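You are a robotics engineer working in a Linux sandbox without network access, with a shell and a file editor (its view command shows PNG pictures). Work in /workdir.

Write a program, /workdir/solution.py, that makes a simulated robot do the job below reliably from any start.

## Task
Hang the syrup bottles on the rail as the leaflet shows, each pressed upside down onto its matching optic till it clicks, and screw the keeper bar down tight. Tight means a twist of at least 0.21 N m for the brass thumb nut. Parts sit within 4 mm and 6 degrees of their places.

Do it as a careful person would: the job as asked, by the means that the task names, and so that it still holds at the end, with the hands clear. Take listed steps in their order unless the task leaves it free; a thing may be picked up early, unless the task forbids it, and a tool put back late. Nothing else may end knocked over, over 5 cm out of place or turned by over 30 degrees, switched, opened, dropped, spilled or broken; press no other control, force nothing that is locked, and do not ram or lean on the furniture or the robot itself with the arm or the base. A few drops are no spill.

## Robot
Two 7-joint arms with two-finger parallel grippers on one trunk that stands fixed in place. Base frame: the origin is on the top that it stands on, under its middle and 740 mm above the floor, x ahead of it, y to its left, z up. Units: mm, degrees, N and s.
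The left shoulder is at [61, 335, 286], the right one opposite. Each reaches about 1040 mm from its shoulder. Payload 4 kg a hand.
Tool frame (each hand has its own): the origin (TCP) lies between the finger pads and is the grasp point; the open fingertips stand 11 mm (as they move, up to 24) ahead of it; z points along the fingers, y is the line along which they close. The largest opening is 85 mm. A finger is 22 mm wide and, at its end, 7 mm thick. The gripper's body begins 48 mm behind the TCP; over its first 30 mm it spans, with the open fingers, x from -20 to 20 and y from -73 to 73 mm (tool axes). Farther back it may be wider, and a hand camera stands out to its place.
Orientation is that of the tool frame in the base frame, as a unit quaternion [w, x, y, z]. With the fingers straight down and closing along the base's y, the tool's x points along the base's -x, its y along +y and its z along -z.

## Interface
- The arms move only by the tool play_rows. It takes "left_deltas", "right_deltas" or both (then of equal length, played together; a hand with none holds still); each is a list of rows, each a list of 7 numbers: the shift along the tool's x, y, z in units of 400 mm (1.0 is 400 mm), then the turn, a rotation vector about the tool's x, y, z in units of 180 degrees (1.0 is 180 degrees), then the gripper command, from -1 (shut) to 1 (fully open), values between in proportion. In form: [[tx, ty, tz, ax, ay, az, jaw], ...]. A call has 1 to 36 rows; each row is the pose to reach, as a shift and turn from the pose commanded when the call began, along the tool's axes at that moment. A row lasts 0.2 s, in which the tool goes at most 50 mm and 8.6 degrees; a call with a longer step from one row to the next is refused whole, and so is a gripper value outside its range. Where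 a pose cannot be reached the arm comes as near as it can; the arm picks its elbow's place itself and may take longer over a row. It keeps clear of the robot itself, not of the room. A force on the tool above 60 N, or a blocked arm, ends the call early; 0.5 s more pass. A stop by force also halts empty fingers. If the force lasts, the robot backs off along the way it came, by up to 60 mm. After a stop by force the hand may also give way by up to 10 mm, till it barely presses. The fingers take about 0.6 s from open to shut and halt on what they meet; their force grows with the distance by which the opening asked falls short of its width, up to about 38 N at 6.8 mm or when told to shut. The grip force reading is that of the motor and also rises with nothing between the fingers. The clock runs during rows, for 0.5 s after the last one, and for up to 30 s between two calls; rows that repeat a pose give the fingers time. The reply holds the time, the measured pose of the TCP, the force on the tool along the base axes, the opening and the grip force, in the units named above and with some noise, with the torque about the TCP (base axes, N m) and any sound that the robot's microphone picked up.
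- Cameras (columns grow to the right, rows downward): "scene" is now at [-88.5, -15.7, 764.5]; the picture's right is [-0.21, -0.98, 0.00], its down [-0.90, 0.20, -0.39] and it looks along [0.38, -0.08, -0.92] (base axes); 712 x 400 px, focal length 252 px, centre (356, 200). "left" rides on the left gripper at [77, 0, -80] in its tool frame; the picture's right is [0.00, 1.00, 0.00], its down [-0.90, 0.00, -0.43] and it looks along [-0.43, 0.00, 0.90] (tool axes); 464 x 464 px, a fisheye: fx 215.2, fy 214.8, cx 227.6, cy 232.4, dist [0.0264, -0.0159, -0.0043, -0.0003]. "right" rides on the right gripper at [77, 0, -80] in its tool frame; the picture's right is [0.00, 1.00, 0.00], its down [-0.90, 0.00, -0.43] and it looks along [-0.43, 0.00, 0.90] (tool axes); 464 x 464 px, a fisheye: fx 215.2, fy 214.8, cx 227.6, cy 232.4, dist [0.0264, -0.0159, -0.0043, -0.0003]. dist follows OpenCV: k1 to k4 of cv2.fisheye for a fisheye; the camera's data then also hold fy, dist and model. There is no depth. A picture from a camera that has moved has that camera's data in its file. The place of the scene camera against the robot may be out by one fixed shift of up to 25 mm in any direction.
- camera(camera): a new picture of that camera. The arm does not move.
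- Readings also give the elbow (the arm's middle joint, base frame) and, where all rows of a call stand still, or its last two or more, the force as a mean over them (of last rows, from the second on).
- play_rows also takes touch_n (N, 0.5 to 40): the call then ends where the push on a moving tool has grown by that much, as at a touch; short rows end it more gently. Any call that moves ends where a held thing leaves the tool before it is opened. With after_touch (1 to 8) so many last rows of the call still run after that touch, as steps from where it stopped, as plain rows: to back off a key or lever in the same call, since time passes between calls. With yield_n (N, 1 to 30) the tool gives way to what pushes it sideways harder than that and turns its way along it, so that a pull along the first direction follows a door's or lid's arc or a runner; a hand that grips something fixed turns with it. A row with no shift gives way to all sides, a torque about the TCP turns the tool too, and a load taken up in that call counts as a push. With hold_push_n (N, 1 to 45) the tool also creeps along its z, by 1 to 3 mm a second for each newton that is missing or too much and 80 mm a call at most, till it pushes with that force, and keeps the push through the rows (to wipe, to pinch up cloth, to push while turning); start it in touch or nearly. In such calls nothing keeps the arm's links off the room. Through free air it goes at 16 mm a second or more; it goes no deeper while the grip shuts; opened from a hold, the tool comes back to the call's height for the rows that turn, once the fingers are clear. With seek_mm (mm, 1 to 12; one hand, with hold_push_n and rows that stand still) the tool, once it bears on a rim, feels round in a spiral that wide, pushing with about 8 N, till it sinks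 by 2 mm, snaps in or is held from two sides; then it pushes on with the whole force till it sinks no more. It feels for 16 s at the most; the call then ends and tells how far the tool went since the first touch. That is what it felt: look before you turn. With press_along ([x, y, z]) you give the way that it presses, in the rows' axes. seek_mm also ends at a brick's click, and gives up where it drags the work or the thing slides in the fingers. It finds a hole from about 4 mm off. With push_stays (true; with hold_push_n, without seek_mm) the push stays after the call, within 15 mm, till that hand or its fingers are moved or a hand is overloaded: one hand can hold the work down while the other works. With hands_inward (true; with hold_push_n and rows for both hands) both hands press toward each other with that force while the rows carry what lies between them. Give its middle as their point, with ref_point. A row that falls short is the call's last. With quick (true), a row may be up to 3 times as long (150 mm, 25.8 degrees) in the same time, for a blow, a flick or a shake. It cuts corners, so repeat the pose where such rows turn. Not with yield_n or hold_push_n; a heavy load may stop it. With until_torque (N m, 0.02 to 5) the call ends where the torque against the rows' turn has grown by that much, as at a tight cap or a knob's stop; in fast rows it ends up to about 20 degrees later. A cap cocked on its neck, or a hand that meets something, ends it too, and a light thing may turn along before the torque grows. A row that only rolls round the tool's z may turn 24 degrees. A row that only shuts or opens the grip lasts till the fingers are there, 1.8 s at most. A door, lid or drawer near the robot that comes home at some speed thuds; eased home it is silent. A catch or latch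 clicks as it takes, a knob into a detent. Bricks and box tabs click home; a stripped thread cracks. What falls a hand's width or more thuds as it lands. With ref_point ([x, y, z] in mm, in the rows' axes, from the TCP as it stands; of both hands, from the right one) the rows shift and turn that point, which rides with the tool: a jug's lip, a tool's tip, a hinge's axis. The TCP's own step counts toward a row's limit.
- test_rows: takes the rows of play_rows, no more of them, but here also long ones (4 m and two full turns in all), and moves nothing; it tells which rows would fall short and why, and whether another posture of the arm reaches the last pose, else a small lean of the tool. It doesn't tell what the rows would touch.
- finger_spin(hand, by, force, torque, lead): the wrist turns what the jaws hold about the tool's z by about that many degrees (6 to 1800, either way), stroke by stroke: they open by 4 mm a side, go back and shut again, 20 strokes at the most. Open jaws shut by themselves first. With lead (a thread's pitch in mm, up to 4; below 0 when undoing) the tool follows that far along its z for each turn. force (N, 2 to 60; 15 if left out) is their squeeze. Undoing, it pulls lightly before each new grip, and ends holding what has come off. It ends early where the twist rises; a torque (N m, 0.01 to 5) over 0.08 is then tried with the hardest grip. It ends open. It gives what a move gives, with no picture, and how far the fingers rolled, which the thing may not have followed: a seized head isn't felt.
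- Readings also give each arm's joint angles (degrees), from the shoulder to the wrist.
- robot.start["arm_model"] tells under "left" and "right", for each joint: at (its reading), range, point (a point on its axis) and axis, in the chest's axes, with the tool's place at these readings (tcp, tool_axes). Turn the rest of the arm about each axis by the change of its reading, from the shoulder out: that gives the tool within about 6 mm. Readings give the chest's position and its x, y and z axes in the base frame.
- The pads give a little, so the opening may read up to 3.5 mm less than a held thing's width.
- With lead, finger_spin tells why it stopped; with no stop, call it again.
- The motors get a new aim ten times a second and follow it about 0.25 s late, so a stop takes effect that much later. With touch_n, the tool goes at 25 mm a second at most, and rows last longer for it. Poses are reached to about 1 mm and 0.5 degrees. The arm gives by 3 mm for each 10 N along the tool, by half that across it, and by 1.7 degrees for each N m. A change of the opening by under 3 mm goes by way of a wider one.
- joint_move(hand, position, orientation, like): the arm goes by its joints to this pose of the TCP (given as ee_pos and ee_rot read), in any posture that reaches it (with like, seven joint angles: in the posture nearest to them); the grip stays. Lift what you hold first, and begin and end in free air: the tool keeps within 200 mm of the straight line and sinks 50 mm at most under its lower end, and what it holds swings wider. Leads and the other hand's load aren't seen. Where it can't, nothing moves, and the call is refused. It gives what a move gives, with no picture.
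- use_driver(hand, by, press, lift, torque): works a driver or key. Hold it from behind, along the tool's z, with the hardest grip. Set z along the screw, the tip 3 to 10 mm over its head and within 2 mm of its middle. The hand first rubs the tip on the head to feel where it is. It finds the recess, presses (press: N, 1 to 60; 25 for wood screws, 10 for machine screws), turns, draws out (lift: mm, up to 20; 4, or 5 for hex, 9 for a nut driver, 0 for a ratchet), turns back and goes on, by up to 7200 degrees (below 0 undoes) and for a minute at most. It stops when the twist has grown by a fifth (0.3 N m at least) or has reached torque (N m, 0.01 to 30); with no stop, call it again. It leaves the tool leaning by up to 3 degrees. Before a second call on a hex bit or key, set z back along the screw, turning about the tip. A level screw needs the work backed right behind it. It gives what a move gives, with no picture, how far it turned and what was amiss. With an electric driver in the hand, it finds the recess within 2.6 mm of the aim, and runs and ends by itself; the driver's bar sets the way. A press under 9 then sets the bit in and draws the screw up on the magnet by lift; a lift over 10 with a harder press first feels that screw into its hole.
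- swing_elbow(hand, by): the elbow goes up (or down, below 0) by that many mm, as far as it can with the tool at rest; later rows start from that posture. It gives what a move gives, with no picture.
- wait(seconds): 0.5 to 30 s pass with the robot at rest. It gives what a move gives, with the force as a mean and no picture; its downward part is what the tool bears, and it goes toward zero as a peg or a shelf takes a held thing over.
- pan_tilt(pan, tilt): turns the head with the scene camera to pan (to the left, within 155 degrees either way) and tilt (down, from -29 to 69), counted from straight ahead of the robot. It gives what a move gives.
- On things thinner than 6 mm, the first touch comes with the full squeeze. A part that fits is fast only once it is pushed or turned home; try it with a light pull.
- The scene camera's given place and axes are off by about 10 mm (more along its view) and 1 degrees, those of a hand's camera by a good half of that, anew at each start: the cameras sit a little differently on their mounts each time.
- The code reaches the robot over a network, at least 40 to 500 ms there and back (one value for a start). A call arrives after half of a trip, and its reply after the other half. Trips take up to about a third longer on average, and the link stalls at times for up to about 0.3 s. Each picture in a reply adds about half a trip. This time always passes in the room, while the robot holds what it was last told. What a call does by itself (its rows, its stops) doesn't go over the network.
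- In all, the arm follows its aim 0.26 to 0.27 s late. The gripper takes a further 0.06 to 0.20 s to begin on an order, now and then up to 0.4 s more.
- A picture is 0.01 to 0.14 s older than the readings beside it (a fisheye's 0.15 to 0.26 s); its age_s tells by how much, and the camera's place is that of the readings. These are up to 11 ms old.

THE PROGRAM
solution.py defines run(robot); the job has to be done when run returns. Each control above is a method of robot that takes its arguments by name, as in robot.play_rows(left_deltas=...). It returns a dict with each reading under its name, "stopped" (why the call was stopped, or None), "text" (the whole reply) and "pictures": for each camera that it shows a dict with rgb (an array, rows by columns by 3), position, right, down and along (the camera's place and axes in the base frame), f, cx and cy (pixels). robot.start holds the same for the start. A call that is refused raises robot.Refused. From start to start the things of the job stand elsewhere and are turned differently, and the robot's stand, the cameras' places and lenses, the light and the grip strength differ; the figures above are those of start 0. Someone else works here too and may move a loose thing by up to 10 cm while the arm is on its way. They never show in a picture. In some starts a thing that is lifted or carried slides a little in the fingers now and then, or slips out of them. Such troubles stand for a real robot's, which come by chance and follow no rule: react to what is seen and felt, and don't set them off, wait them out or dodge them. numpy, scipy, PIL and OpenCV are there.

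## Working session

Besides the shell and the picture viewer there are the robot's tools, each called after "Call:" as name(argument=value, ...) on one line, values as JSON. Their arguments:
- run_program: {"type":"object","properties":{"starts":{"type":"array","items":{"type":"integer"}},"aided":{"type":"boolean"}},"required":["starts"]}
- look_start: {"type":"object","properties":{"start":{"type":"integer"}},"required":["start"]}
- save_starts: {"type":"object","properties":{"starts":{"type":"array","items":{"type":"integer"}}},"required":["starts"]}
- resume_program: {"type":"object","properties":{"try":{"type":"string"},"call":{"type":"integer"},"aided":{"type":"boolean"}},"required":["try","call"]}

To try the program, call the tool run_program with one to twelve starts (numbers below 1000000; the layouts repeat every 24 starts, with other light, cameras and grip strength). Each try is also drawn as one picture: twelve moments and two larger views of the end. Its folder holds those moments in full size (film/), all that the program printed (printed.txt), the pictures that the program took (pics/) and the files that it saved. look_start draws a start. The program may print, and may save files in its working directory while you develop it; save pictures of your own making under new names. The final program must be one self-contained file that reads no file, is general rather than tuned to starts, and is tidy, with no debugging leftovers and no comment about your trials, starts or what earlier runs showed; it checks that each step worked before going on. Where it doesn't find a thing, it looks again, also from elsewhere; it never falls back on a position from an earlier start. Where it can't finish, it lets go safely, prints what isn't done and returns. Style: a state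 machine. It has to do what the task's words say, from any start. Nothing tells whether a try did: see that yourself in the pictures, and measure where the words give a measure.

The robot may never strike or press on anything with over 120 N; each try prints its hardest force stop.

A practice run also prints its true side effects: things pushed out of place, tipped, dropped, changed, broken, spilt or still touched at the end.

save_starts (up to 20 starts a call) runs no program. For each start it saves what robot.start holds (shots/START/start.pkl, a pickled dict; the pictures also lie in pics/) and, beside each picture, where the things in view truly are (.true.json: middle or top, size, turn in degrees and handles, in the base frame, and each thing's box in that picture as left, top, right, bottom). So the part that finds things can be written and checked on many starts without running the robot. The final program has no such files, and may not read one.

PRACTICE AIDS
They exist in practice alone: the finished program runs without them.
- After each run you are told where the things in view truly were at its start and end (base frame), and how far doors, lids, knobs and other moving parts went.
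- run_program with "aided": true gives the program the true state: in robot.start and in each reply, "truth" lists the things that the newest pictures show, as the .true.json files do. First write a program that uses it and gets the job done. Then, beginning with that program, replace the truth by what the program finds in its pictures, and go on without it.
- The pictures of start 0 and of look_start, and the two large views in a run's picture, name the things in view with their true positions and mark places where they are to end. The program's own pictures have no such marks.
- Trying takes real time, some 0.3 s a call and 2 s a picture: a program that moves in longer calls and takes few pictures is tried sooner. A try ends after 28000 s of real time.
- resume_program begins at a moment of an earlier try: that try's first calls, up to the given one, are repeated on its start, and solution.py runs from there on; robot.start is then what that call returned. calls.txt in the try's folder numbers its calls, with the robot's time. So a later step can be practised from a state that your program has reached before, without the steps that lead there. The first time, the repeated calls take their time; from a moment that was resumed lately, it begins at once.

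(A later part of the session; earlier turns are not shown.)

```bash
cd /workdir; wc -l src/*.py dev/*.py; cat mk.sh; cat src/a0_head.py src/a_math.py src/b_shape.py src/c_view.py
```

```text
     8 src/a0_head.py
    70 src/a_math.py
   123 src/b_shape.py
   187 src/c_view.py
   168 src/d_parts.py
   116 src/e_arm.py
   144 src/f_plan.py
    47 src/g_grasp.py
    82 src/h_fit.py
   149 src/i_find.py
   102 src/m_rig.py
    30 dev/b1.py
    20 dev/b2.py
    32 dev/b3.py
    15 dev/b4.py
    67 dev/bundle.py
    23 dev/c1.py
    19 dev/c2.py
    10 dev/c3.py
    22 dev/c4.py
    10 dev/c5.py
    27 dev/c6.py
    16 dev/dv.py
    12 dev/e1.py
    27 dev/e2.py
    33 dev/e3.py
    46 dev/e4.py
    27 dev/e5.py
    24 dev/e6.py
    13 dev/fake.py
    65 dev/k1.py
    77 dev/lib0.py
    48 dev/p1.py
    41 dev/pf.py
    32 dev/s1.py
    67 dev/shapes.py
    37 dev/vis.py
  2036 total
cat src/a0_head.py; for f in src/a_*.py src/[b-y]_*.py; do cat $f; echo; echo; done
import functools
import itertools

import cv2
import numpy as np
from scipy import ndimage
from scipy.spatial.transform import Rotation

EX, EY, EZ = np.eye(3)
HANDS = ("left", "right")


def norm(v):
    return np.sqrt(np.einsum("...i,...i", v, v))


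def unit(v):
    v = np.asarray(v, float)
    return v / (norm(v)[..., None] + 1e-12)


def wrap(angle, period=360.0):
    return (angle + period / 2) % period - period / 2


def turn(axis, degrees):
    """Rotation matrices about one unit axis, for one angle or an array of them."""
    k = np.array([[0, -axis[2], axis[1]], [axis[2], 0, -axis[0]], [-axis[1], axis[0], 0]])
    a = np.radians(np.asarray(degrees, float))[..., None, None]
    return np.eye(3) + np.sin(a) * k + (1 - np.cos(a)) * (k @ k)


def pose(position=(0, 0, 0), rotation=np.eye(3)):
    position, rotation = np.asarray(position, float), np.asarray(rotation, float)
    out = np.zeros(np.broadcast_shapes(position.shape[:-1], rotation.shape[:-2]) + (4, 4))
    out[..., :3, :3], out[..., :3, 3], out[..., 3, 3] = rotation, position, 1
    return out


def upright(x, y, z=0.0, yaw=0.0):
    return pose((x, y, z), turn(EZ, yaw))


def inverse(t):
    return np.linalg.inv(t)


def apply(t, points):
    return np.asarray(points, float) @ np.swapaxes(t[..., :3, :3], -1, -2) + (
        t[..., None, :3, 3] if t.ndim > 2 else t[:3, 3])


def shifted(t, by):
    out = np.array(t)
    out[..., :3, 3] += by
    return out


def twist(v):
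    """The pose that shifts by v[:3] (mm) and turns by the rotation vector v[3:] (degrees)."""
    return pose(v[:3], Rotation.from_rotvec(v[3:], degrees=True).as_matrix())


def untwist(t):
    return np.r_[t[:3, 3], Rotation.from_matrix(t[:3, :3]).as_rotvec(degrees=True)]


def between(a, b, share):
    """The pose that lies this share of the straight way from a to b."""
    return a @ twist(untwist(inverse(a) @ b) * share)


def yaw_of(t):
    return float(np.degrees(np.arctan2(t[1, 0], t[0, 0])))


def angle_between(a, b):
    return np.degrees(np.arccos(np.clip(np.sum(unit(a) * unit(b), axis=-1), -1, 1)))
class Shape:
    """Boxes and turned solids, with the edges and the patches of colour that a camera can see on them."""

    def __init__(self, spacing=2.0):
        self.spacing = spacing
        self.boxes, self.cones, self.outlines = [], [], []
        self.points, self.tangents = np.zeros((0, 3)), np.zeros((0, 3))
        self.patches, self.tones = [], []

    def _count(self, length):
        return max(2, int(length / self.spacing))

    def _add(self, points, tangents):
        self.points = np.vstack([self.points, points])
        self.tangents = np.vstack([self.tangents, np.broadcast_to(tangents, points.shape)])

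    def line(self, a, b):
        a, b = np.array(a, float), np.array(b, float)
        n = self._count(norm(b - a))
        self._add(a + (b - a) * ((np.arange(n) + 1) / (n + 1))[:, None], unit(b - a))

    def loop(self, *corners):
        for a, b in zip(corners, corners[1:] + corners[:1]):
            self.line(a, b)

    def ring(self, radius, z, at=(0, 0), arc=(-180, 180)):
        n = max(8, self._count(radius * np.radians(arc[1] - arc[0])))
        a = np.radians(arc[0] + (arc[1] - arc[0]) * (np.arange(n) + 0.5) / n)
        c, s = np.cos(a), np.sin(a)
        self._add(np.column_stack([at[0] + radius * c, at[1] + radius * s, np.full(n, z)]),
                  np.column_stack([-s, c, 0 * c]))

    def box(self, x, y, z, edges="xyz"):
        lo, hi = np.array([sorted(x), sorted(y), sorted(z)], float).T
        self.boxes.append((lo, hi))
        for axis in ("xyz".index(e) for e in edges):
            for corner in itertools.product(*[(lo[i],) if i == axis else (lo[i], hi[i]) for i in range(3)]):
                self.line(corner, corner + np.eye(3)[axis] * (hi - lo))

    def lathe(self, profile, at=(0, 0), outline=True):
        """A solid turned about an upright axis; profile lists (radius, height) upward."""
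        for (r0, z0), (r1, z1) in zip(profile, profile[1:]):
            self.cones.append((*at, r0, z0, r1, z1))
            if outline:
                n = self._count(np.hypot(r1 - r0, z1 - z0))
                for s in (np.arange(n) + 1) / (n + 1):
                    self.outlines.append((*at, r0 + (r1 - r0) * s, z0 + (z1 - z0) * s, (r1 - r0) / (z1 - z0)))

    def paint(self, tone, xs, ys, zs):
        for point in itertools.product(xs, ys, zs):
            self.patches.append(point)
            self.tones.append(tone)

    def paint_round(self, tone, radius, zs, angles=range(0, 360, 30)):
        for a in np.radians(angles):
            self.paint(tone, [radius * np.cos(a)], [radius * np.sin(a)], zs)

    def edges(self, eye):
        """Edge points and their tangents, with the outlines as seen from eye (own frame)."""
        if not self.outlines:
            return self.points, self.tangents
        x, y, r, z, slope = np.tile(np.array(self.outlines), (2, 1)).T
        cosine = (r + slope * (eye[2] - z)) / (np.hypot(eye[0] - x, eye[1] - y) + 1e-9)
        side = np.repeat([1, -1], len(self.outlines))
        a = np.arctan2(eye[1] - y, eye[0] - x) + side * np.arccos(np.clip(cosine, -1, 1))
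        c, s, shown = np.cos(a), np.sin(a), np.abs(cosine) < 0.9
        return (np.vstack([self.points, np.column_stack([x + r * c, y + r * s, z])[shown]]),
                np.vstack([self.tangents, unit(np.column_stack([slope * c, slope * s, 1 + 0 * c]))[shown]]))

    def hides(self, points, eye, grow=-0.3):
        """Whether the solids, grown by so much, stand between each point and the eye."""
        ray = (eye - points)[:, None]
        ray = np.where(np.abs(ray) < 1e-6, 1e-6, ray)
        start = points[:, None]
        hidden = np.zeros(len(points), bool)
        if self.boxes:
            lo, hi = np.array(self.boxes).transpose(1, 0, 2)
            a, b = (lo - grow - start) / ray, (hi + grow - start) / ray
            hidden |= (np.maximum(np.minimum(a, b).max(2), 0) < np.minimum(np.maximum(a, b).min(2), 1)).any(1)
        if self.cones:
            x, y, r0, z0, r1, z1 = np.array(self.cones).T
            a, b = (z0 - grow - start[..., 2]) / ray[..., 2], (z1 + grow - start[..., 2]) / ray[..., 2]
            near, far = np.maximum(np.minimum(a, b), 0), np.minimum(np.maximum(a, b), 1)
            slope = (r1 - r0) / (z1 - z0)
            px, py, pr = start[..., 0] - x, start[..., 1] - y, r0 + grow + slope * (start[..., 2] - z0)
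            dx, dy, dr = ray[..., 0], ray[..., 1], slope * ray[..., 2]
            qa, qb, qc = dx ** 2 + dy ** 2 - dr ** 2, px * dx + py * dy - pr * dr, px ** 2 + py ** 2 - pr ** 2
            best = np.clip(-qb / np.where(np.abs(qa) < 1e-9, 1e-9, qa), near, far)
            least = np.min([qa * t * t + 2 * qb * t + qc for t in (near, far, best)], axis=0)
            hidden |= ((least < 0) & (near < far)).any(1)
        return hidden

    def distance(self, points):
        """Distance of each point from the solids; below zero inside them."""
        gaps = []
        if self.boxes:
            lo, hi = np.array(self.boxes).transpose(1, 0, 2)
            d = np.maximum(lo - points[:, None], points[:, None] - hi)
            gaps.append(norm(np.maximum(d, 0)) + np.minimum(d.max(2), 0))
        if self.cones:
            x, y, r0, z0, r1, z1 = np.array(self.cones).T
            z = points[:, 2:]
            radius = r0 + (r1 - r0) * np.clip((z - z0) / (z1 - z0), 0, 1)
            out, up = np.hypot(points[:, :1] - x, points[:, 1:2] - y) - radius, np.maximum(z0 - z, z - z1)
            gaps.append(np.hypot(np.maximum(out, 0), np.maximum(up, 0)) + np.minimum(np.maximum(out, up), 0))
        return np.hstack(gaps).min(1)

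    def corners(self):
        """Points whose hull holds the shape."""
        out = [c for lo, hi in self.boxes for c in itertools.product(*zip(lo, hi))]
        for x, y, r0, z0, r1, z1 in self.cones:
            out += [(x + r * np.cos(a), y + r * np.sin(a), z) for r, z in ((r0, z0), (r1, z1))
                    for a in np.arange(8) * np.pi / 4]
        return np.array(out)

    def middle(self):
        return (self.corners.min(0) + self.corners.max(0)) / 2

    def radius(self):
        return norm(self.corners - self.middle).max() + 2
MOUNT = pose((77.0, 0.0, -80.0), np.array([[0, -0.9024, -0.4308], [1, 0, 0], [0, -0.4308, 0.9024]]))
COLOURS = ("green", "yellow", "red")


class Thing:
    """A shape at a pose: in the base frame, or in the tool frame of the hand that holds it."""

    def __init__(self, kind, shape, at, colour=None, hand=None):
        self.kind, self.shape, self.at, self.colour, self.hand = kind, shape, at, colour, hand

    def __str__(self):
        return f"{self.colour} {self.kind}" if self.colour else self.kind

    def moved(self, at):
        return Thing(self.kind, self.shape, at, self.colour, self.hand)

    @property
    def middle(self):
        return apply(self.at, self.shape.middle)

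    @property
    def pivot(self):
        """The frame in which its pose is corrected."""
        return np.eye(4) if self.hand else pose(self.middle)


class Camera:
    """What is learnt of a hand's camera: how it sits off its given place, and the table's hue in it."""

    def __init__(self, hand):
        self.hand, self.mount, self.table_hue = hand, np.eye(4), -0.28


def sample(image, pixels, how=cv2.INTER_LINEAR):
    flat = np.asarray(pixels, np.float32).reshape(-1, 2)
    rows = np.zeros((len(flat) // 1024 + 1, 1024, 2), np.float32)
    rows.reshape(-1, 2)[:len(flat)] = flat
    out = cv2.remap(image, rows, None, how)
    return out.reshape(-1, *image.shape[2:])[:len(flat)].reshape(*pixels.shape[:-1], *image.shape[2:])


def ramp(value, zero, one):
    return np.clip((value - zero) / (one - zero), 0, 1)


class View:
    """One picture of a hand's camera."""

    def __init__(self, picture, camera, screens):
        self.camera, self.hand, self.screens = camera, camera.hand, screens
        axes = np.column_stack([picture[k] for k in ("right", "down", "along")])
        self.given = pose(picture["position"], Rotation.from_matrix(axes).as_matrix())
        self.tool = self.given @ inverse(MOUNT)
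        self.focal = np.array([picture["f"], picture["fy"]], float)
        self.centre = np.array([picture["cx"], picture["cy"]], float)
        self.dist = np.array(picture["dist"], float)
        self.rgb = np.asarray(picture["rgb"], np.float32)
        self._slopes = {}

    @property
    def eye(self):
        return self.given @ self.camera.mount

    def lens(self, p):
        r = np.hypot(p[..., 0], p[..., 1]) + 1e-9
        t = np.minimum(np.arctan2(r, p[..., 2]), 1.4)
        s, k = t * t, self.dist
        bent = t * (1 + s * (k[0] + s * (k[1] + s * (k[2] + s * k[3]))))
        return self.centre + self.focal * p[..., :2] * (bent / r)[..., None]

    def project(self, points):
        return self.lens(apply(inverse(self.eye), points))

    def scale(self, point):
        """Pixels to the millimetre at this point."""
        return self.focal[0] / norm(point - self.eye[:3, 3])

    def inside(self, pixels, border=8):
        size = np.array(self.rgb.shape[1::-1])
        return (norm(pixels - self.centre) < 240 - border) & ((pixels > border) & (pixels < size - border)).all(-1)

    def place_of(self, thing):
        return self.tool @ thing.at if thing.hand else thing.at

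    def blockers(self, thing, others, slack=5.0):
        """The things that may stand between the camera and this thing, were it to move by slack."""
        things = [thing] + [t for t in [*others, *self.screens] if t is not thing and t.hand in (None, self.hand)]
        toward = np.array([apply(self.place_of(t), t.shape.middle) for t in things]) - self.eye[:3, 3]
        radii, depth = np.array([t.shape.radius + slack * (t is thing) for t in things]), norm(toward)
        cones = np.where(depth > radii, np.degrees(np.arcsin(np.minimum(radii / depth, 1))), 180)
        near = (depth - radii < depth[0] + radii[0]) & (angle_between(toward, toward[0]) < cones + cones[0])
        return [t for t, close in zip(things[1:], near[1:]) if close]

    def in_sight(self, points, blockers, own=None):
        """Which of these points (base frame) the picture shows."""
        eye, seen = self.eye[:3, 3], self.inside(self.project(points))
        for thing in [own] * (own is not None) + blockers:
            if seen.any():
                back = inverse(self.place_of(thing))
                seen[seen] = ~thing.shape.hides(apply(back, points[seen]), apply(back, eye), -0.3 if thing is own else 0.8)
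        return seen

    def clear(self):
        """One at the pixels that show the room, zero at the rim and on the gripper."""
        offset = (np.stack(np.meshgrid(*[np.arange(2, n, 4) for n in self.rgb.shape[1::-1]]), -1) - self.centre) / self.focal
        rays = np.dstack([unit(offset) * np.sin(norm(offset))[..., None], np.cos(norm(offset))])
        seen = self.in_sight(apply(self.eye, 300 * rays.reshape(-1, 3)), self.screens).reshape(rays.shape[:2])
        return cv2.resize(cv2.erode(np.float32(seen), None), self.rgb.shape[1::-1])

    def edges(self, thing, blockers, most=400):
        """The thing's edge points in sight (base frame), their pixels and the edges' normals there."""
        at = self.place_of(thing)
        points, tangents = thing.shape.edges(apply(inverse(at), self.eye[:3, 3]))
        every = len(points) // (2 * most) + 1
        points, tangents = apply(at, points[::every]), tangents[::every] @ at[:3, :3].T
        pixels = self.project(points)
        step = self.project(points + 0.2 * tangents) - pixels
        seen = self.in_sight(points, blockers, thing) & (norm(step) > 0.05 * self.scale(points))
        return points[seen], pixels[seen], unit(step[seen][:, ::-1] * [1, -1])

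    def slopes(self, pixels, normals, blur=0.7):
        """How fast the colour changes across and along edges with these normals at these pixels."""
        if blur not in self._slopes:
            soft = cv2.GaussianBlur(128 * (self.rgb / 128) ** 1.5 / 1.5, (0, 0), blur)
            level = (cv2.GaussianBlur(self.rgb.mean(2), (0, 0), 6)[..., None] + 10) / 128
            self._slopes[blur] = [cv2.Scharr(soft, -1, *d) / 32 / level for d in ((1, 0), (0, 1))]
        gx, gy = (sample(g, pixels, cv2.INTER_CUBIC if blur < 1 else cv2.INTER_LINEAR) for g in self._slopes[blur])
        nx, ny = np.float32(normals[..., :1]), np.float32(normals[..., 1:])
        return norm(gx * nx + gy * ny), norm(gy * nx - gx * ny)

    def match(self, pixels, normals, reach):
        """For each edge point, the distance along its normal to the picture's edge, and a weight."""
        steps = np.arange(-reach - 1, reach + 1.01, 0.5)
        at = pixels[:, None] + steps[:, None] * normals[:, None]
        along = normals[:, None, ::-1] * [1, -1]
        c = sum(self.slopes(at + s * along, normals[:, None])[0] for s in (-0.8, 0.8)) / 2
        mid = c[:, 1:-1]
        peak = (mid >= c[:, :-2]) & (mid > c[:, 2:])
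        merit = peak * mid / (mid + 8) * np.exp(-0.5 * (steps[1:-1] / (0.7 * reach)) ** 2)
        i, k = np.arange(len(c)), merit.argmax(1) + 1
        low, top, high = c[i, k - 1], c[i, k], c[i, k + 1]
        offset = steps[k] + 0.25 * (low - high) / np.minimum(low - 2 * top + high, -1e-6)
        weight = (merit.max(1) > 0) * np.clip((top - 1.5) / 6, 0, 1)
        return np.where(weight > 0, offset, 0), weight

    def hues(self):
        """The logarithms of red and of blue over green."""
        red, green, blue = cv2.GaussianBlur(self.rgb + 8, (0, 0), 0.7).transpose(2, 0, 1)
        return np.log(red / green), np.log(blue / green)

    def tones(self):
        """For each named tone, how far each pixel has it."""
        r, b = self.hues
        light = self.rgb.mean(2) / (cv2.medianBlur(np.uint8(self.rgb.mean(2)), 41) + 4.0)
        tones = {"green": ramp(r, -0.06, -0.25) * ramp(b, 0.02, -0.1),
                 "yellow": ramp(b, -0.33, -0.55) * ramp(r, -0.2, -0.05) * ramp(r, 0.6, 0.45),
                 "red": ramp(r, 0.25, 0.45) * ramp(b / np.maximum(r, 0.1), -0.9, -0.5),
                 "blue": ramp(b, 0.08, 0.2) * ramp(r, -0.15, -0.35),
                 "dark": ramp(light, 0.8, 0.55)}
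        tones["vivid"] = np.max([tones[colour] for colour in COLOURS], axis=0)
        tones["plain"] = 1 - np.maximum(tones["vivid"], tones["blue"])
        tones["grey"] = tones["plain"] * ramp(b - r - self.camera.table_hue, 0.05, 0.15)
        tones["white"] = tones["grey"] * ramp(light, 0.9, 1.08)
        tones["brass"] = np.maximum(tones["yellow"], 0.7 * ramp(light, 1.05, 1.18))
        return {name: np.float32(tone) for name, tone in tones.items()}

    def support(self, thing, blockers, moves, blur):
        """Evidence for the thing after each move: sums and counts, of its edges and of its patches."""
        at = self.place_of(thing)
        moves = (moves @ self.tool[:3, :3].T if thing.hand else moves)[:, None]
        weight = min(self.scale(apply(at, thing.shape.middle)), 1.0) ** 2
        sums, counts = np.zeros((2, len(moves))), np.zeros((2, 1))
        points, _, normals = self.edges(thing, blockers, most=400 if len(moves) == 1 else 120)
        across, along = self.slopes(self.project(points + moves), normals, blur)
        edge = np.maximum(across - along, 0)
        sums[0], counts[0] = (edge / (edge + 4 / blur)).sum(1), len(points)
        if len(thing.shape.patches):
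            points, tones = apply(at, thing.shape.patches), np.array(thing.shape.tones)
            seen = self.in_sight(points, blockers, thing)
            for tone in set(tones[seen]):
                pixels = self.project(points[seen & (tones == tone)] + moves)
                sums[1] += sample(self.tones[thing.colour if tone == "own" else tone], pixels).sum(1)
            counts[1] = seen.sum()
        return weight * sums, weight * counts
```

```bash
cd /workdir; cat src/d_parts.py src/e_arm.py
```

```text
# Every part's frame has x toward the stand's front, y along the rail and z up, as the part stands on the table.
PITCH = 88.0
RAIL_X, RAIL_TOP = -29.0, 80.4
POST_X, POST_Y, POST_TOP, STUD_TOP = 21.0, 155.0, 205.0, 275.0
SLOT_X, SLOT_TOP, POCKET_X, BRACKET_TOP = -7.3, 34.3, 8.2, 42.0
TONGUE_X, TONGUE_END, HOOK_UNDERSIDE, COLLAR_TOP, CORK_TOP = -34.4, 43.8, 67.6, 80.4, 103.0
BOTTLE_HEIGHT, SLEEVE_HEIGHT, BAR_THICKNESS, NUT_HEIGHT = 150.0, 45.0, 8.0, 18.0
TABLE_BACK, TABLE_FRONT, TABLE_SIDE = -390.0, 295.0, 650.0


def rectangle(shape, x, y, z):
    """A flat rectangle's edges; one of x, y and z is a number, the other two are ranges."""
    spans = [np.atleast_1d(v) for v in (x, y, z)]
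    a, b, c, d = (tuple(p) for p in itertools.product(*spans))
    shape.loop(a, b, d, c)


def make_stand():
    s = Shape(4.0)
    s.box((-58.3, 58.3), (-184.7, 184.7), (0, 8.3), edges="")
    rectangle(s, (-58.3, 58.3), (-184.7, 184.7), 8.3)
    s.box((RAIL_X - 4.4, RAIL_X + 4.4), (-140, 140), (40.7, RAIL_TOP))
    for at in ((POST_X, POST_Y), (POST_X, -POST_Y)):
        s.lathe([(10, 8), (10, POST_TOP)], at)
        s.spacing = 2.0
        s.lathe([(4, POST_TOP), (4, STUD_TOP)], at)
        s.ring(10, POST_TOP, at)
        s.ring(4, STUD_TOP, at)
        s.spacing = 4.0
    s.spacing = 2.0
    for y in (-PITCH, 0, PITCH):
        rectangle(s, (39, 55.2), (y - 30.6, y + 30.6), 8.3)
        rectangle(s, RAIL_X + 4.4, (y - 17, y + 17), (45.3, 75.2))
        s.paint("vivid", [42, 52], [y - 27, y + 27], [8.3])
        s.paint("vivid", [RAIL_X + 4.4], [y - 10, y + 10], [52, 68])
        s.paint("plain", [28, 47], [y - 44, y + 44], [8.3])
        for side in (-20.7, 20.7):
            s.lathe([(4, RAIL_TOP), (1.7, 88.5)], (RAIL_X, y + side))
    return s


def make_bracket():
    s, width = Shape(2.0), (-16.8, 16.8)
    back, front, slot = -18.7, 17.6, (SLOT_X - 5.45, SLOT_X + 5.45)
    for x, low in (((back, slot[0]), 0), ((slot[1], front), 0), ((back, front), SLOT_TOP)):
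        s.box(x, width, (low, BRACKET_TOP), edges="")
    side = [(back, 0), (back, BRACKET_TOP), (front, BRACKET_TOP), (front, 0),
            (slot[1], 0), (slot[1], SLOT_TOP), (slot[0], SLOT_TOP), (slot[0], 0)]
    for y in width:
        s.loop(*[(x, y, z) for x, z in side])
    for x, z in side:
        s.line((x, width[0], z), (x, width[1], z))
    rectangle(s, (POCKET_X - 4.5, POCKET_X + 4.5), (-10.5, 10.5), BRACKET_TOP)
    s.paint("dark", [POCKET_X - 1, POCKET_X + 1], [-6, 0, 6], [BRACKET_TOP])
    s.paint("grey", [-13, -5], [-11, 0, 11], [BRACKET_TOP])
    s.paint("grey", [back, front], [-9, 9], [12, 30])
    s.paint("grey", [7], width, [12, 30])
    return s


def make_optic():
    s, width = Shape(2.0), (-9.9, 9.9)
    s.lathe([(22, 0), (22, 12)], outline=False)
    s.lathe([(9.2, 22.8), (20.7, 33.5), (20.7, 47)])
    s.lathe([(19.5, 47), (19.5, 66.3)], outline=False)
    s.lathe([(20.7, 66.3), (20.7, COLLAR_TOP)])
    s.lathe([(8.5, COLLAR_TOP), (8.5, 99), (7.3, CORK_TOP)])
    for radius, z in ((20.7, 47), (20.7, 66.3), (20.7, COLLAR_TOP), (8.5, COLLAR_TOP), (7.3, CORK_TOP)):
        s.ring(radius, z)
    back, inner, top = TONGUE_X - 3.9, TONGUE_X + 3.9, 76.7
    s.box((back, -15), width, (HOOK_UNDERSIDE, top), edges="")
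    s.box((back, inner), width, (TONGUE_END, top), edges="")
    side = [(-18, top), (back, top), (back, TONGUE_END), (inner, TONGUE_END), (inner, HOOK_UNDERSIDE),
            (-18, HOOK_UNDERSIDE)]
    for y in width:
        for (x0, z0), (x1, z1) in zip(side, side[1:]):
            s.line((x0, y, z0), (x1, y, z1))
    for x, z in side[1:4]:
        s.line((x, width[0], z), (x, width[1], z))
    s.paint_round("own", 16, [COLLAR_TOP], range(0, 360, 45))
    s.paint_round("own", 20.7, [40, 73], range(0, 360, 45))
    s.paint("own", [-35, -30, -25], [-6, 6], [top])
    s.paint("own", [back], [-5, 5], [52, 68])
    s.paint("own", [TONGUE_X], width, [52, 68])
    return s


def make_bottle():
    s = Shape(3.0)
    s.lathe([(24.4, 2), (24.4, 96), (21.8, 107), (14.5, 121)])
    s.ring(24, 1.5)
    s.spacing = 2.0
    s.lathe([(13.1, 121), (13.1, BOTTLE_HEIGHT)])
    for radius, z in ((13.1, 122.5), (13.1, BOTTLE_HEIGHT), (10, BOTTLE_HEIGHT)):
        s.ring(radius, z)
    for z in (21.3, 80.5):
        s.ring(24.4, z, arc=(-43, 43))
    for a in np.radians([-43, 43]):
        s.line(*[(24.4 * np.cos(a), 24.4 * np.sin(a), z) for z in (21.3, 80.5)])
    s.paint_round("own", 24.4, [10, 88])
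    s.paint_round("own", 19.2, [112])
    s.paint_round("dark", 13.1, [130, 142], range(0, 360, 45))
    return s


def make_tube(radius, bore, height, tone):
    s = Shape(1.5)
    s.lathe([(radius, 0), (radius, height)])
    for r, z in ((radius, 0), (radius, height), (bore, height)):
        s.ring(r, z)
    s.paint_round(tone, (radius + bore) / 2, [height], range(0, 360, 45))
    s.paint("dark", [-0.5, 0.5], [0], [height])
    return s


def make_bar():
    s = Shape(4.0)
    s.box((-15, 15), (-172, 172), (0, BAR_THICKNESS))
    s.spacing = 1.5
    for y in (-POST_Y, POST_Y):
        s.ring(5, BAR_THICKNESS, (0, y))
    s.paint("blue", [-9, 9], [-167, *range(-135, 136, 30), 167], [BAR_THICKNESS])
    return s


def make_rest():
    s = Shape(3.0)
    for y in (-110, 110):
        s.box((-30, 30), (y - 6, y + 6), (0, 12))
        s.paint("white", [-24, -12, 0, 12, 24], [y], [12])
    s.box((-8, 8), (-104, 104), (0, 3), edges="y")
    return s


def make_leaflet():
    """The board's own plane: x out of its face, y along its foot, z up its slope."""
    s = Shape(6.0)
    s.box((-30, 0), (-210, 210), (0, 300), edges="")
    rectangle(s, 0, (-210, 210), (0, 300))
    rectangle(s, 0, (8.6, 193.2), (15, 74))
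    rectangle(s, 0, (30, 170), (26.2, 41.5))
    s.paint("grey", [0], [-190, -30, 120, 190], [8, 120, 170])
    s.paint("vivid", [0], [56, 101, 146], [20, 48])
    return s


def make_solid(*boxes, lathes=()):
    s = Shape()
    for box in boxes:
        s.box(*box, edges="")
    for profile, at in lathes:
        s.lathe(profile, at, outline=False)
    return s


SHAPES = {"stand": make_stand(), "bracket": make_bracket(), "optic": make_optic(), "bottle": make_bottle(),
          "sleeve": make_tube(10.7, 4.8, SLEEVE_HEIGHT, "white"), "nut": make_tube(15.2, 4.0, NUT_HEIGHT, "brass"),
          "bar": make_bar(), "rest": make_rest(), "leaflet": make_leaflet()}

# Balls (x, y, z, radius) that hold a carried part.
LOAD_BALLS = {
    "bracket": [(x, y, z, 13) for x in (-8, 8) for y in (-7, 7) for z in (10, 32)],
    "optic": [(0, 0, 16, 24), (0, 0, 42, 23), (0, 0, 68, 24), (0, 0, 94, 11), (-31, 0, 68, 13), (-34, 0, 52, 12)],
    "bottle": [(0, 0, z, 27) for z in (18, 45, 72, 98)] + [(0, 0, 137, 16)],
    "sleeve": [(0, 0, z, 13) for z in (9, 23, 36)],
    "nut": [(0, 0, 9, 17)],
    "bar": [(0, y, 4, 17) for y in range(-160, 161, 20)],
}
FULL_OPENING = 85.0


def fingertip(opening):
    """How far the fingertips stand ahead of the TCP at this opening."""
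    return float(np.sqrt(57.15 ** 2 - (opening / 2 - 5.5) ** 2) - 33.0)


def gripper(hand, opening):
    """The finger pads, and the rest of the gripper as far as it stands in its camera's way."""
    h, t, pads, rest = opening / 2, fingertip(opening), Shape(), Shape()
    for side in (1, -1):
        pads.box((-11, 11), (side * h, side * (h + 6.4)), (t - 38, t))
        rest.box((-10, 10), (side * (h + 6.9), side * (h + 16)), (t - 50, t - 9), edges="")
        rest.box((-19, 19), (side * (h - 6), side * (h + 30)), (t - 80, t - 39), edges="")
        rest.box((-20, 20), (side * 8, side * (h + 30)), (-90, t - 59), edges="")
    rest.box((-38, 38), (-45, 45), (-160, -68), edges="")
    return [Thing("gripper", shape, np.eye(4), hand=hand) for shape in (pads, rest)]


def tool_balls(opening):
    """Balls (x, y, z, radius) that hold the hand, with a margin that grows away from the fingertips."""
    h, t = opening / 2, fingertip(opening)
    finger = [(x, h + 3.5, t - 4.5, 5) for x in (-7, 0, 7)]
    finger += [(x, h + 7.5, t - z, 9.5) for x in (-3.5, 3.5) for z in (16, 31)]
    finger += [(x, h + 15, t - 53, 16) for x in (-4, 4)]
    finger += [(0, h / 2 + 41, -60, 19), (0, 60, -82, 18), (0, 46, -102, 20), (0, h / 2 + 9, -62, 20)]
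    body = [(0, 0, -98, 42), (0, 0, -130, 45), (0, 0, -165, 50), (0, 0, -205, 50), (0, 0, -250, 50),
            (78, 0, -90, 21), (87, 0, -112, 22), (52, 0, -112, 17), (-40, 0, -92, 27), (-40, 0, -122, 27),
            (52, 22, -180, 34), (52, -22, -180, 34)]
    return np.array(finger + [(x, -y, z, r) for x, y, z, r in finger] + body, float)


class Arm:
    """One arm's joints: where they put the tool and the links, and which readings reach a pose."""

    UPPER, FORE, HAND = 420.8, 314.4, 309.5
    LINK_RADII = np.array([58] * 2 + [56] * 5 + [58] * 2 + [54] * 3 + [50] * 3, float)

    def __init__(self, hand, start):
        model, chest = start["arm_model"][hand], np.array(start["chest position"])
        self.at, self.limits = np.array(model["at"]), np.array(model["range"], float)
        self.points, self.axes = np.array(model["point"]) + chest, unit(model["axis"])
        self.tcp = np.array(model["tcp"]) + chest
        self.tool_axes = Rotation.from_matrix(np.array(model["tool_axes"]).T).as_matrix()
        self.side = 1 if hand == "left" else -1
        self.signs = np.array([-self.side, 1, self.side, 1, self.side, 1, self.side])
        self.shoulder = np.array([*self.points[0, :2], self.points[1, 2]])

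    def forward(self, q):
        """Tool poses, and each joint's point and axis, for rows of joint angles."""
        q = np.atleast_2d(q)
        r, t = np.broadcast_to(np.eye(3), (len(q), 3, 3)), np.zeros((len(q), 3))
        points, axes = np.empty((2, len(q), 7, 3))
        for i in range(7):
            points[:, i], axes[:, i] = r @ self.points[i] + t, r @ self.axes[i]
            r = r @ turn(self.axes[i], q[:, i] - self.at[i])
            t = points[:, i] - r @ self.points[i]
        return pose(r @ self.tcp + t, r @ self.tool_axes), points, axes

    def links(self, q):
        """Tool poses and the centres of the link balls: shoulder, upper arm, elbow, forearm, wrist."""
        tool, p, a = self.forward(q)
        shoulder, elbow, wrist = p[:, 1], p[:, 3], p[:, 5]
        centres = [shoulder + 14 * a[:, 1], shoulder - 14 * a[:, 1]]
        centres += [shoulder + (elbow - shoulder) * s / 6 for s in range(1, 6)]
        centres += [elbow + 14 * a[:, 3], elbow - 14 * a[:, 3]]
        centres += [elbow + (wrist - elbow) * s / 5 for s in range(1, 5)]
        centres += [wrist + 14 * a[:, 5], wrist - 14 * a[:, 5]]
        return tool, np.stack(centres, 1)

    def follow(self, goal, q, rounds=8):
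        """The postures nearest to q that reach the goal poses, and which of them did."""
        q = np.array(np.atleast_2d(q), float)
        for left in range(rounds, -1, -1):
            tool, points, axes = self.forward(q)
            spin = Rotation.from_matrix(goal[..., :3, :3] @ tool[:, :3, :3].transpose(0, 2, 1)).as_rotvec()
            miss = np.hstack([(goal[..., :3, 3] - tool[:, :3, 3]) / 300, spin])
            worst = np.abs(miss).max(1)
            if not left or worst.max() < 3e-4:
                return q, worst < 2e-3
            j = np.concatenate([np.cross(axes, tool[:, None, :3, 3] - points) / 300, axes], 2)
            step = (j @ np.linalg.solve(j.transpose(0, 2, 1) @ j + 3e-4 * np.eye(6), miss[..., None]))[..., 0]
            q += np.degrees(step * np.minimum(1, 0.4 / (np.abs(step).max(1, keepdims=True) + 1e-9)))

    def room(self, q):
        """Degrees to the nearest joint limit."""
        return np.minimum(q - self.limits[:, 0], self.limits[:, 1] - q).min(-1)

    def postures(self, goals, swings=np.arange(-100, 101, 20)):
        """Postures for each goal pose over the elbow's swing, with the index of the goal that each one reaches."""
        index = np.repeat(np.arange(len(goals)), len(swings))
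        swing = np.radians(np.tile(swings, len(goals)))[:, None]
        wrist = (goals[:, :3, 3] - self.HAND * goals[:, :3, 2] - self.shoulder)[index]
        span, along = norm(wrist)[:, None], unit(wrist)
        cosine = np.clip((self.UPPER ** 2 + span ** 2 - self.FORE ** 2) / (2 * self.UPPER * span), -1, 0.999)
        up = unit(EZ - along * along[:, 2:])
        upper = cosine * along + np.sqrt(1 - cosine ** 2) * (np.cos(swing) * up + np.sin(swing) * np.cross(along, up))

        def aim(v):
            return np.degrees([np.arctan2(v[:, 1], v[:, 0]), np.arccos(np.clip(v[:, 2], -1, 1))])

        a1, a2 = aim(upper)
        frame = turn(EZ, a1) @ turn(EY, a2)
        a3, a4 = aim(np.einsum("nji,nj->ni", frame, unit(wrist - self.UPPER * upper)))
        rest = (frame @ turn(EZ, a3) @ turn(EY, a4)).transpose(0, 2, 1) @ goals[index, :3, :3]
        a = np.column_stack([a1, a2, a3, a4, *aim(rest[:, :, 2]), np.degrees(np.arctan2(-rest[:, 2, 1], rest[:, 2, 0]))])
        a = np.vstack([a, a * [1, -1, 1, 1, 1, 1, 1] + [180, 0, 180, 0, 0, 0, 0]])
        a = np.vstack([a, a * [1, 1, 1, 1, 1, -1, 1] + [0, 0, 0, 0, 180, 0, 180]])
        q, index = wrap(a * self.signs), np.tile(index, 4)
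        keep = (self.room(q) > 0) & (np.tile(span[:, 0], 4) < self.UPPER + self.FORE)
        q, index = q[keep], index[keep]
        if not len(q):
            return q, index
        q, reached = self.follow(goals[index], q, rounds=5)
        return q[reached], index[reached]
```

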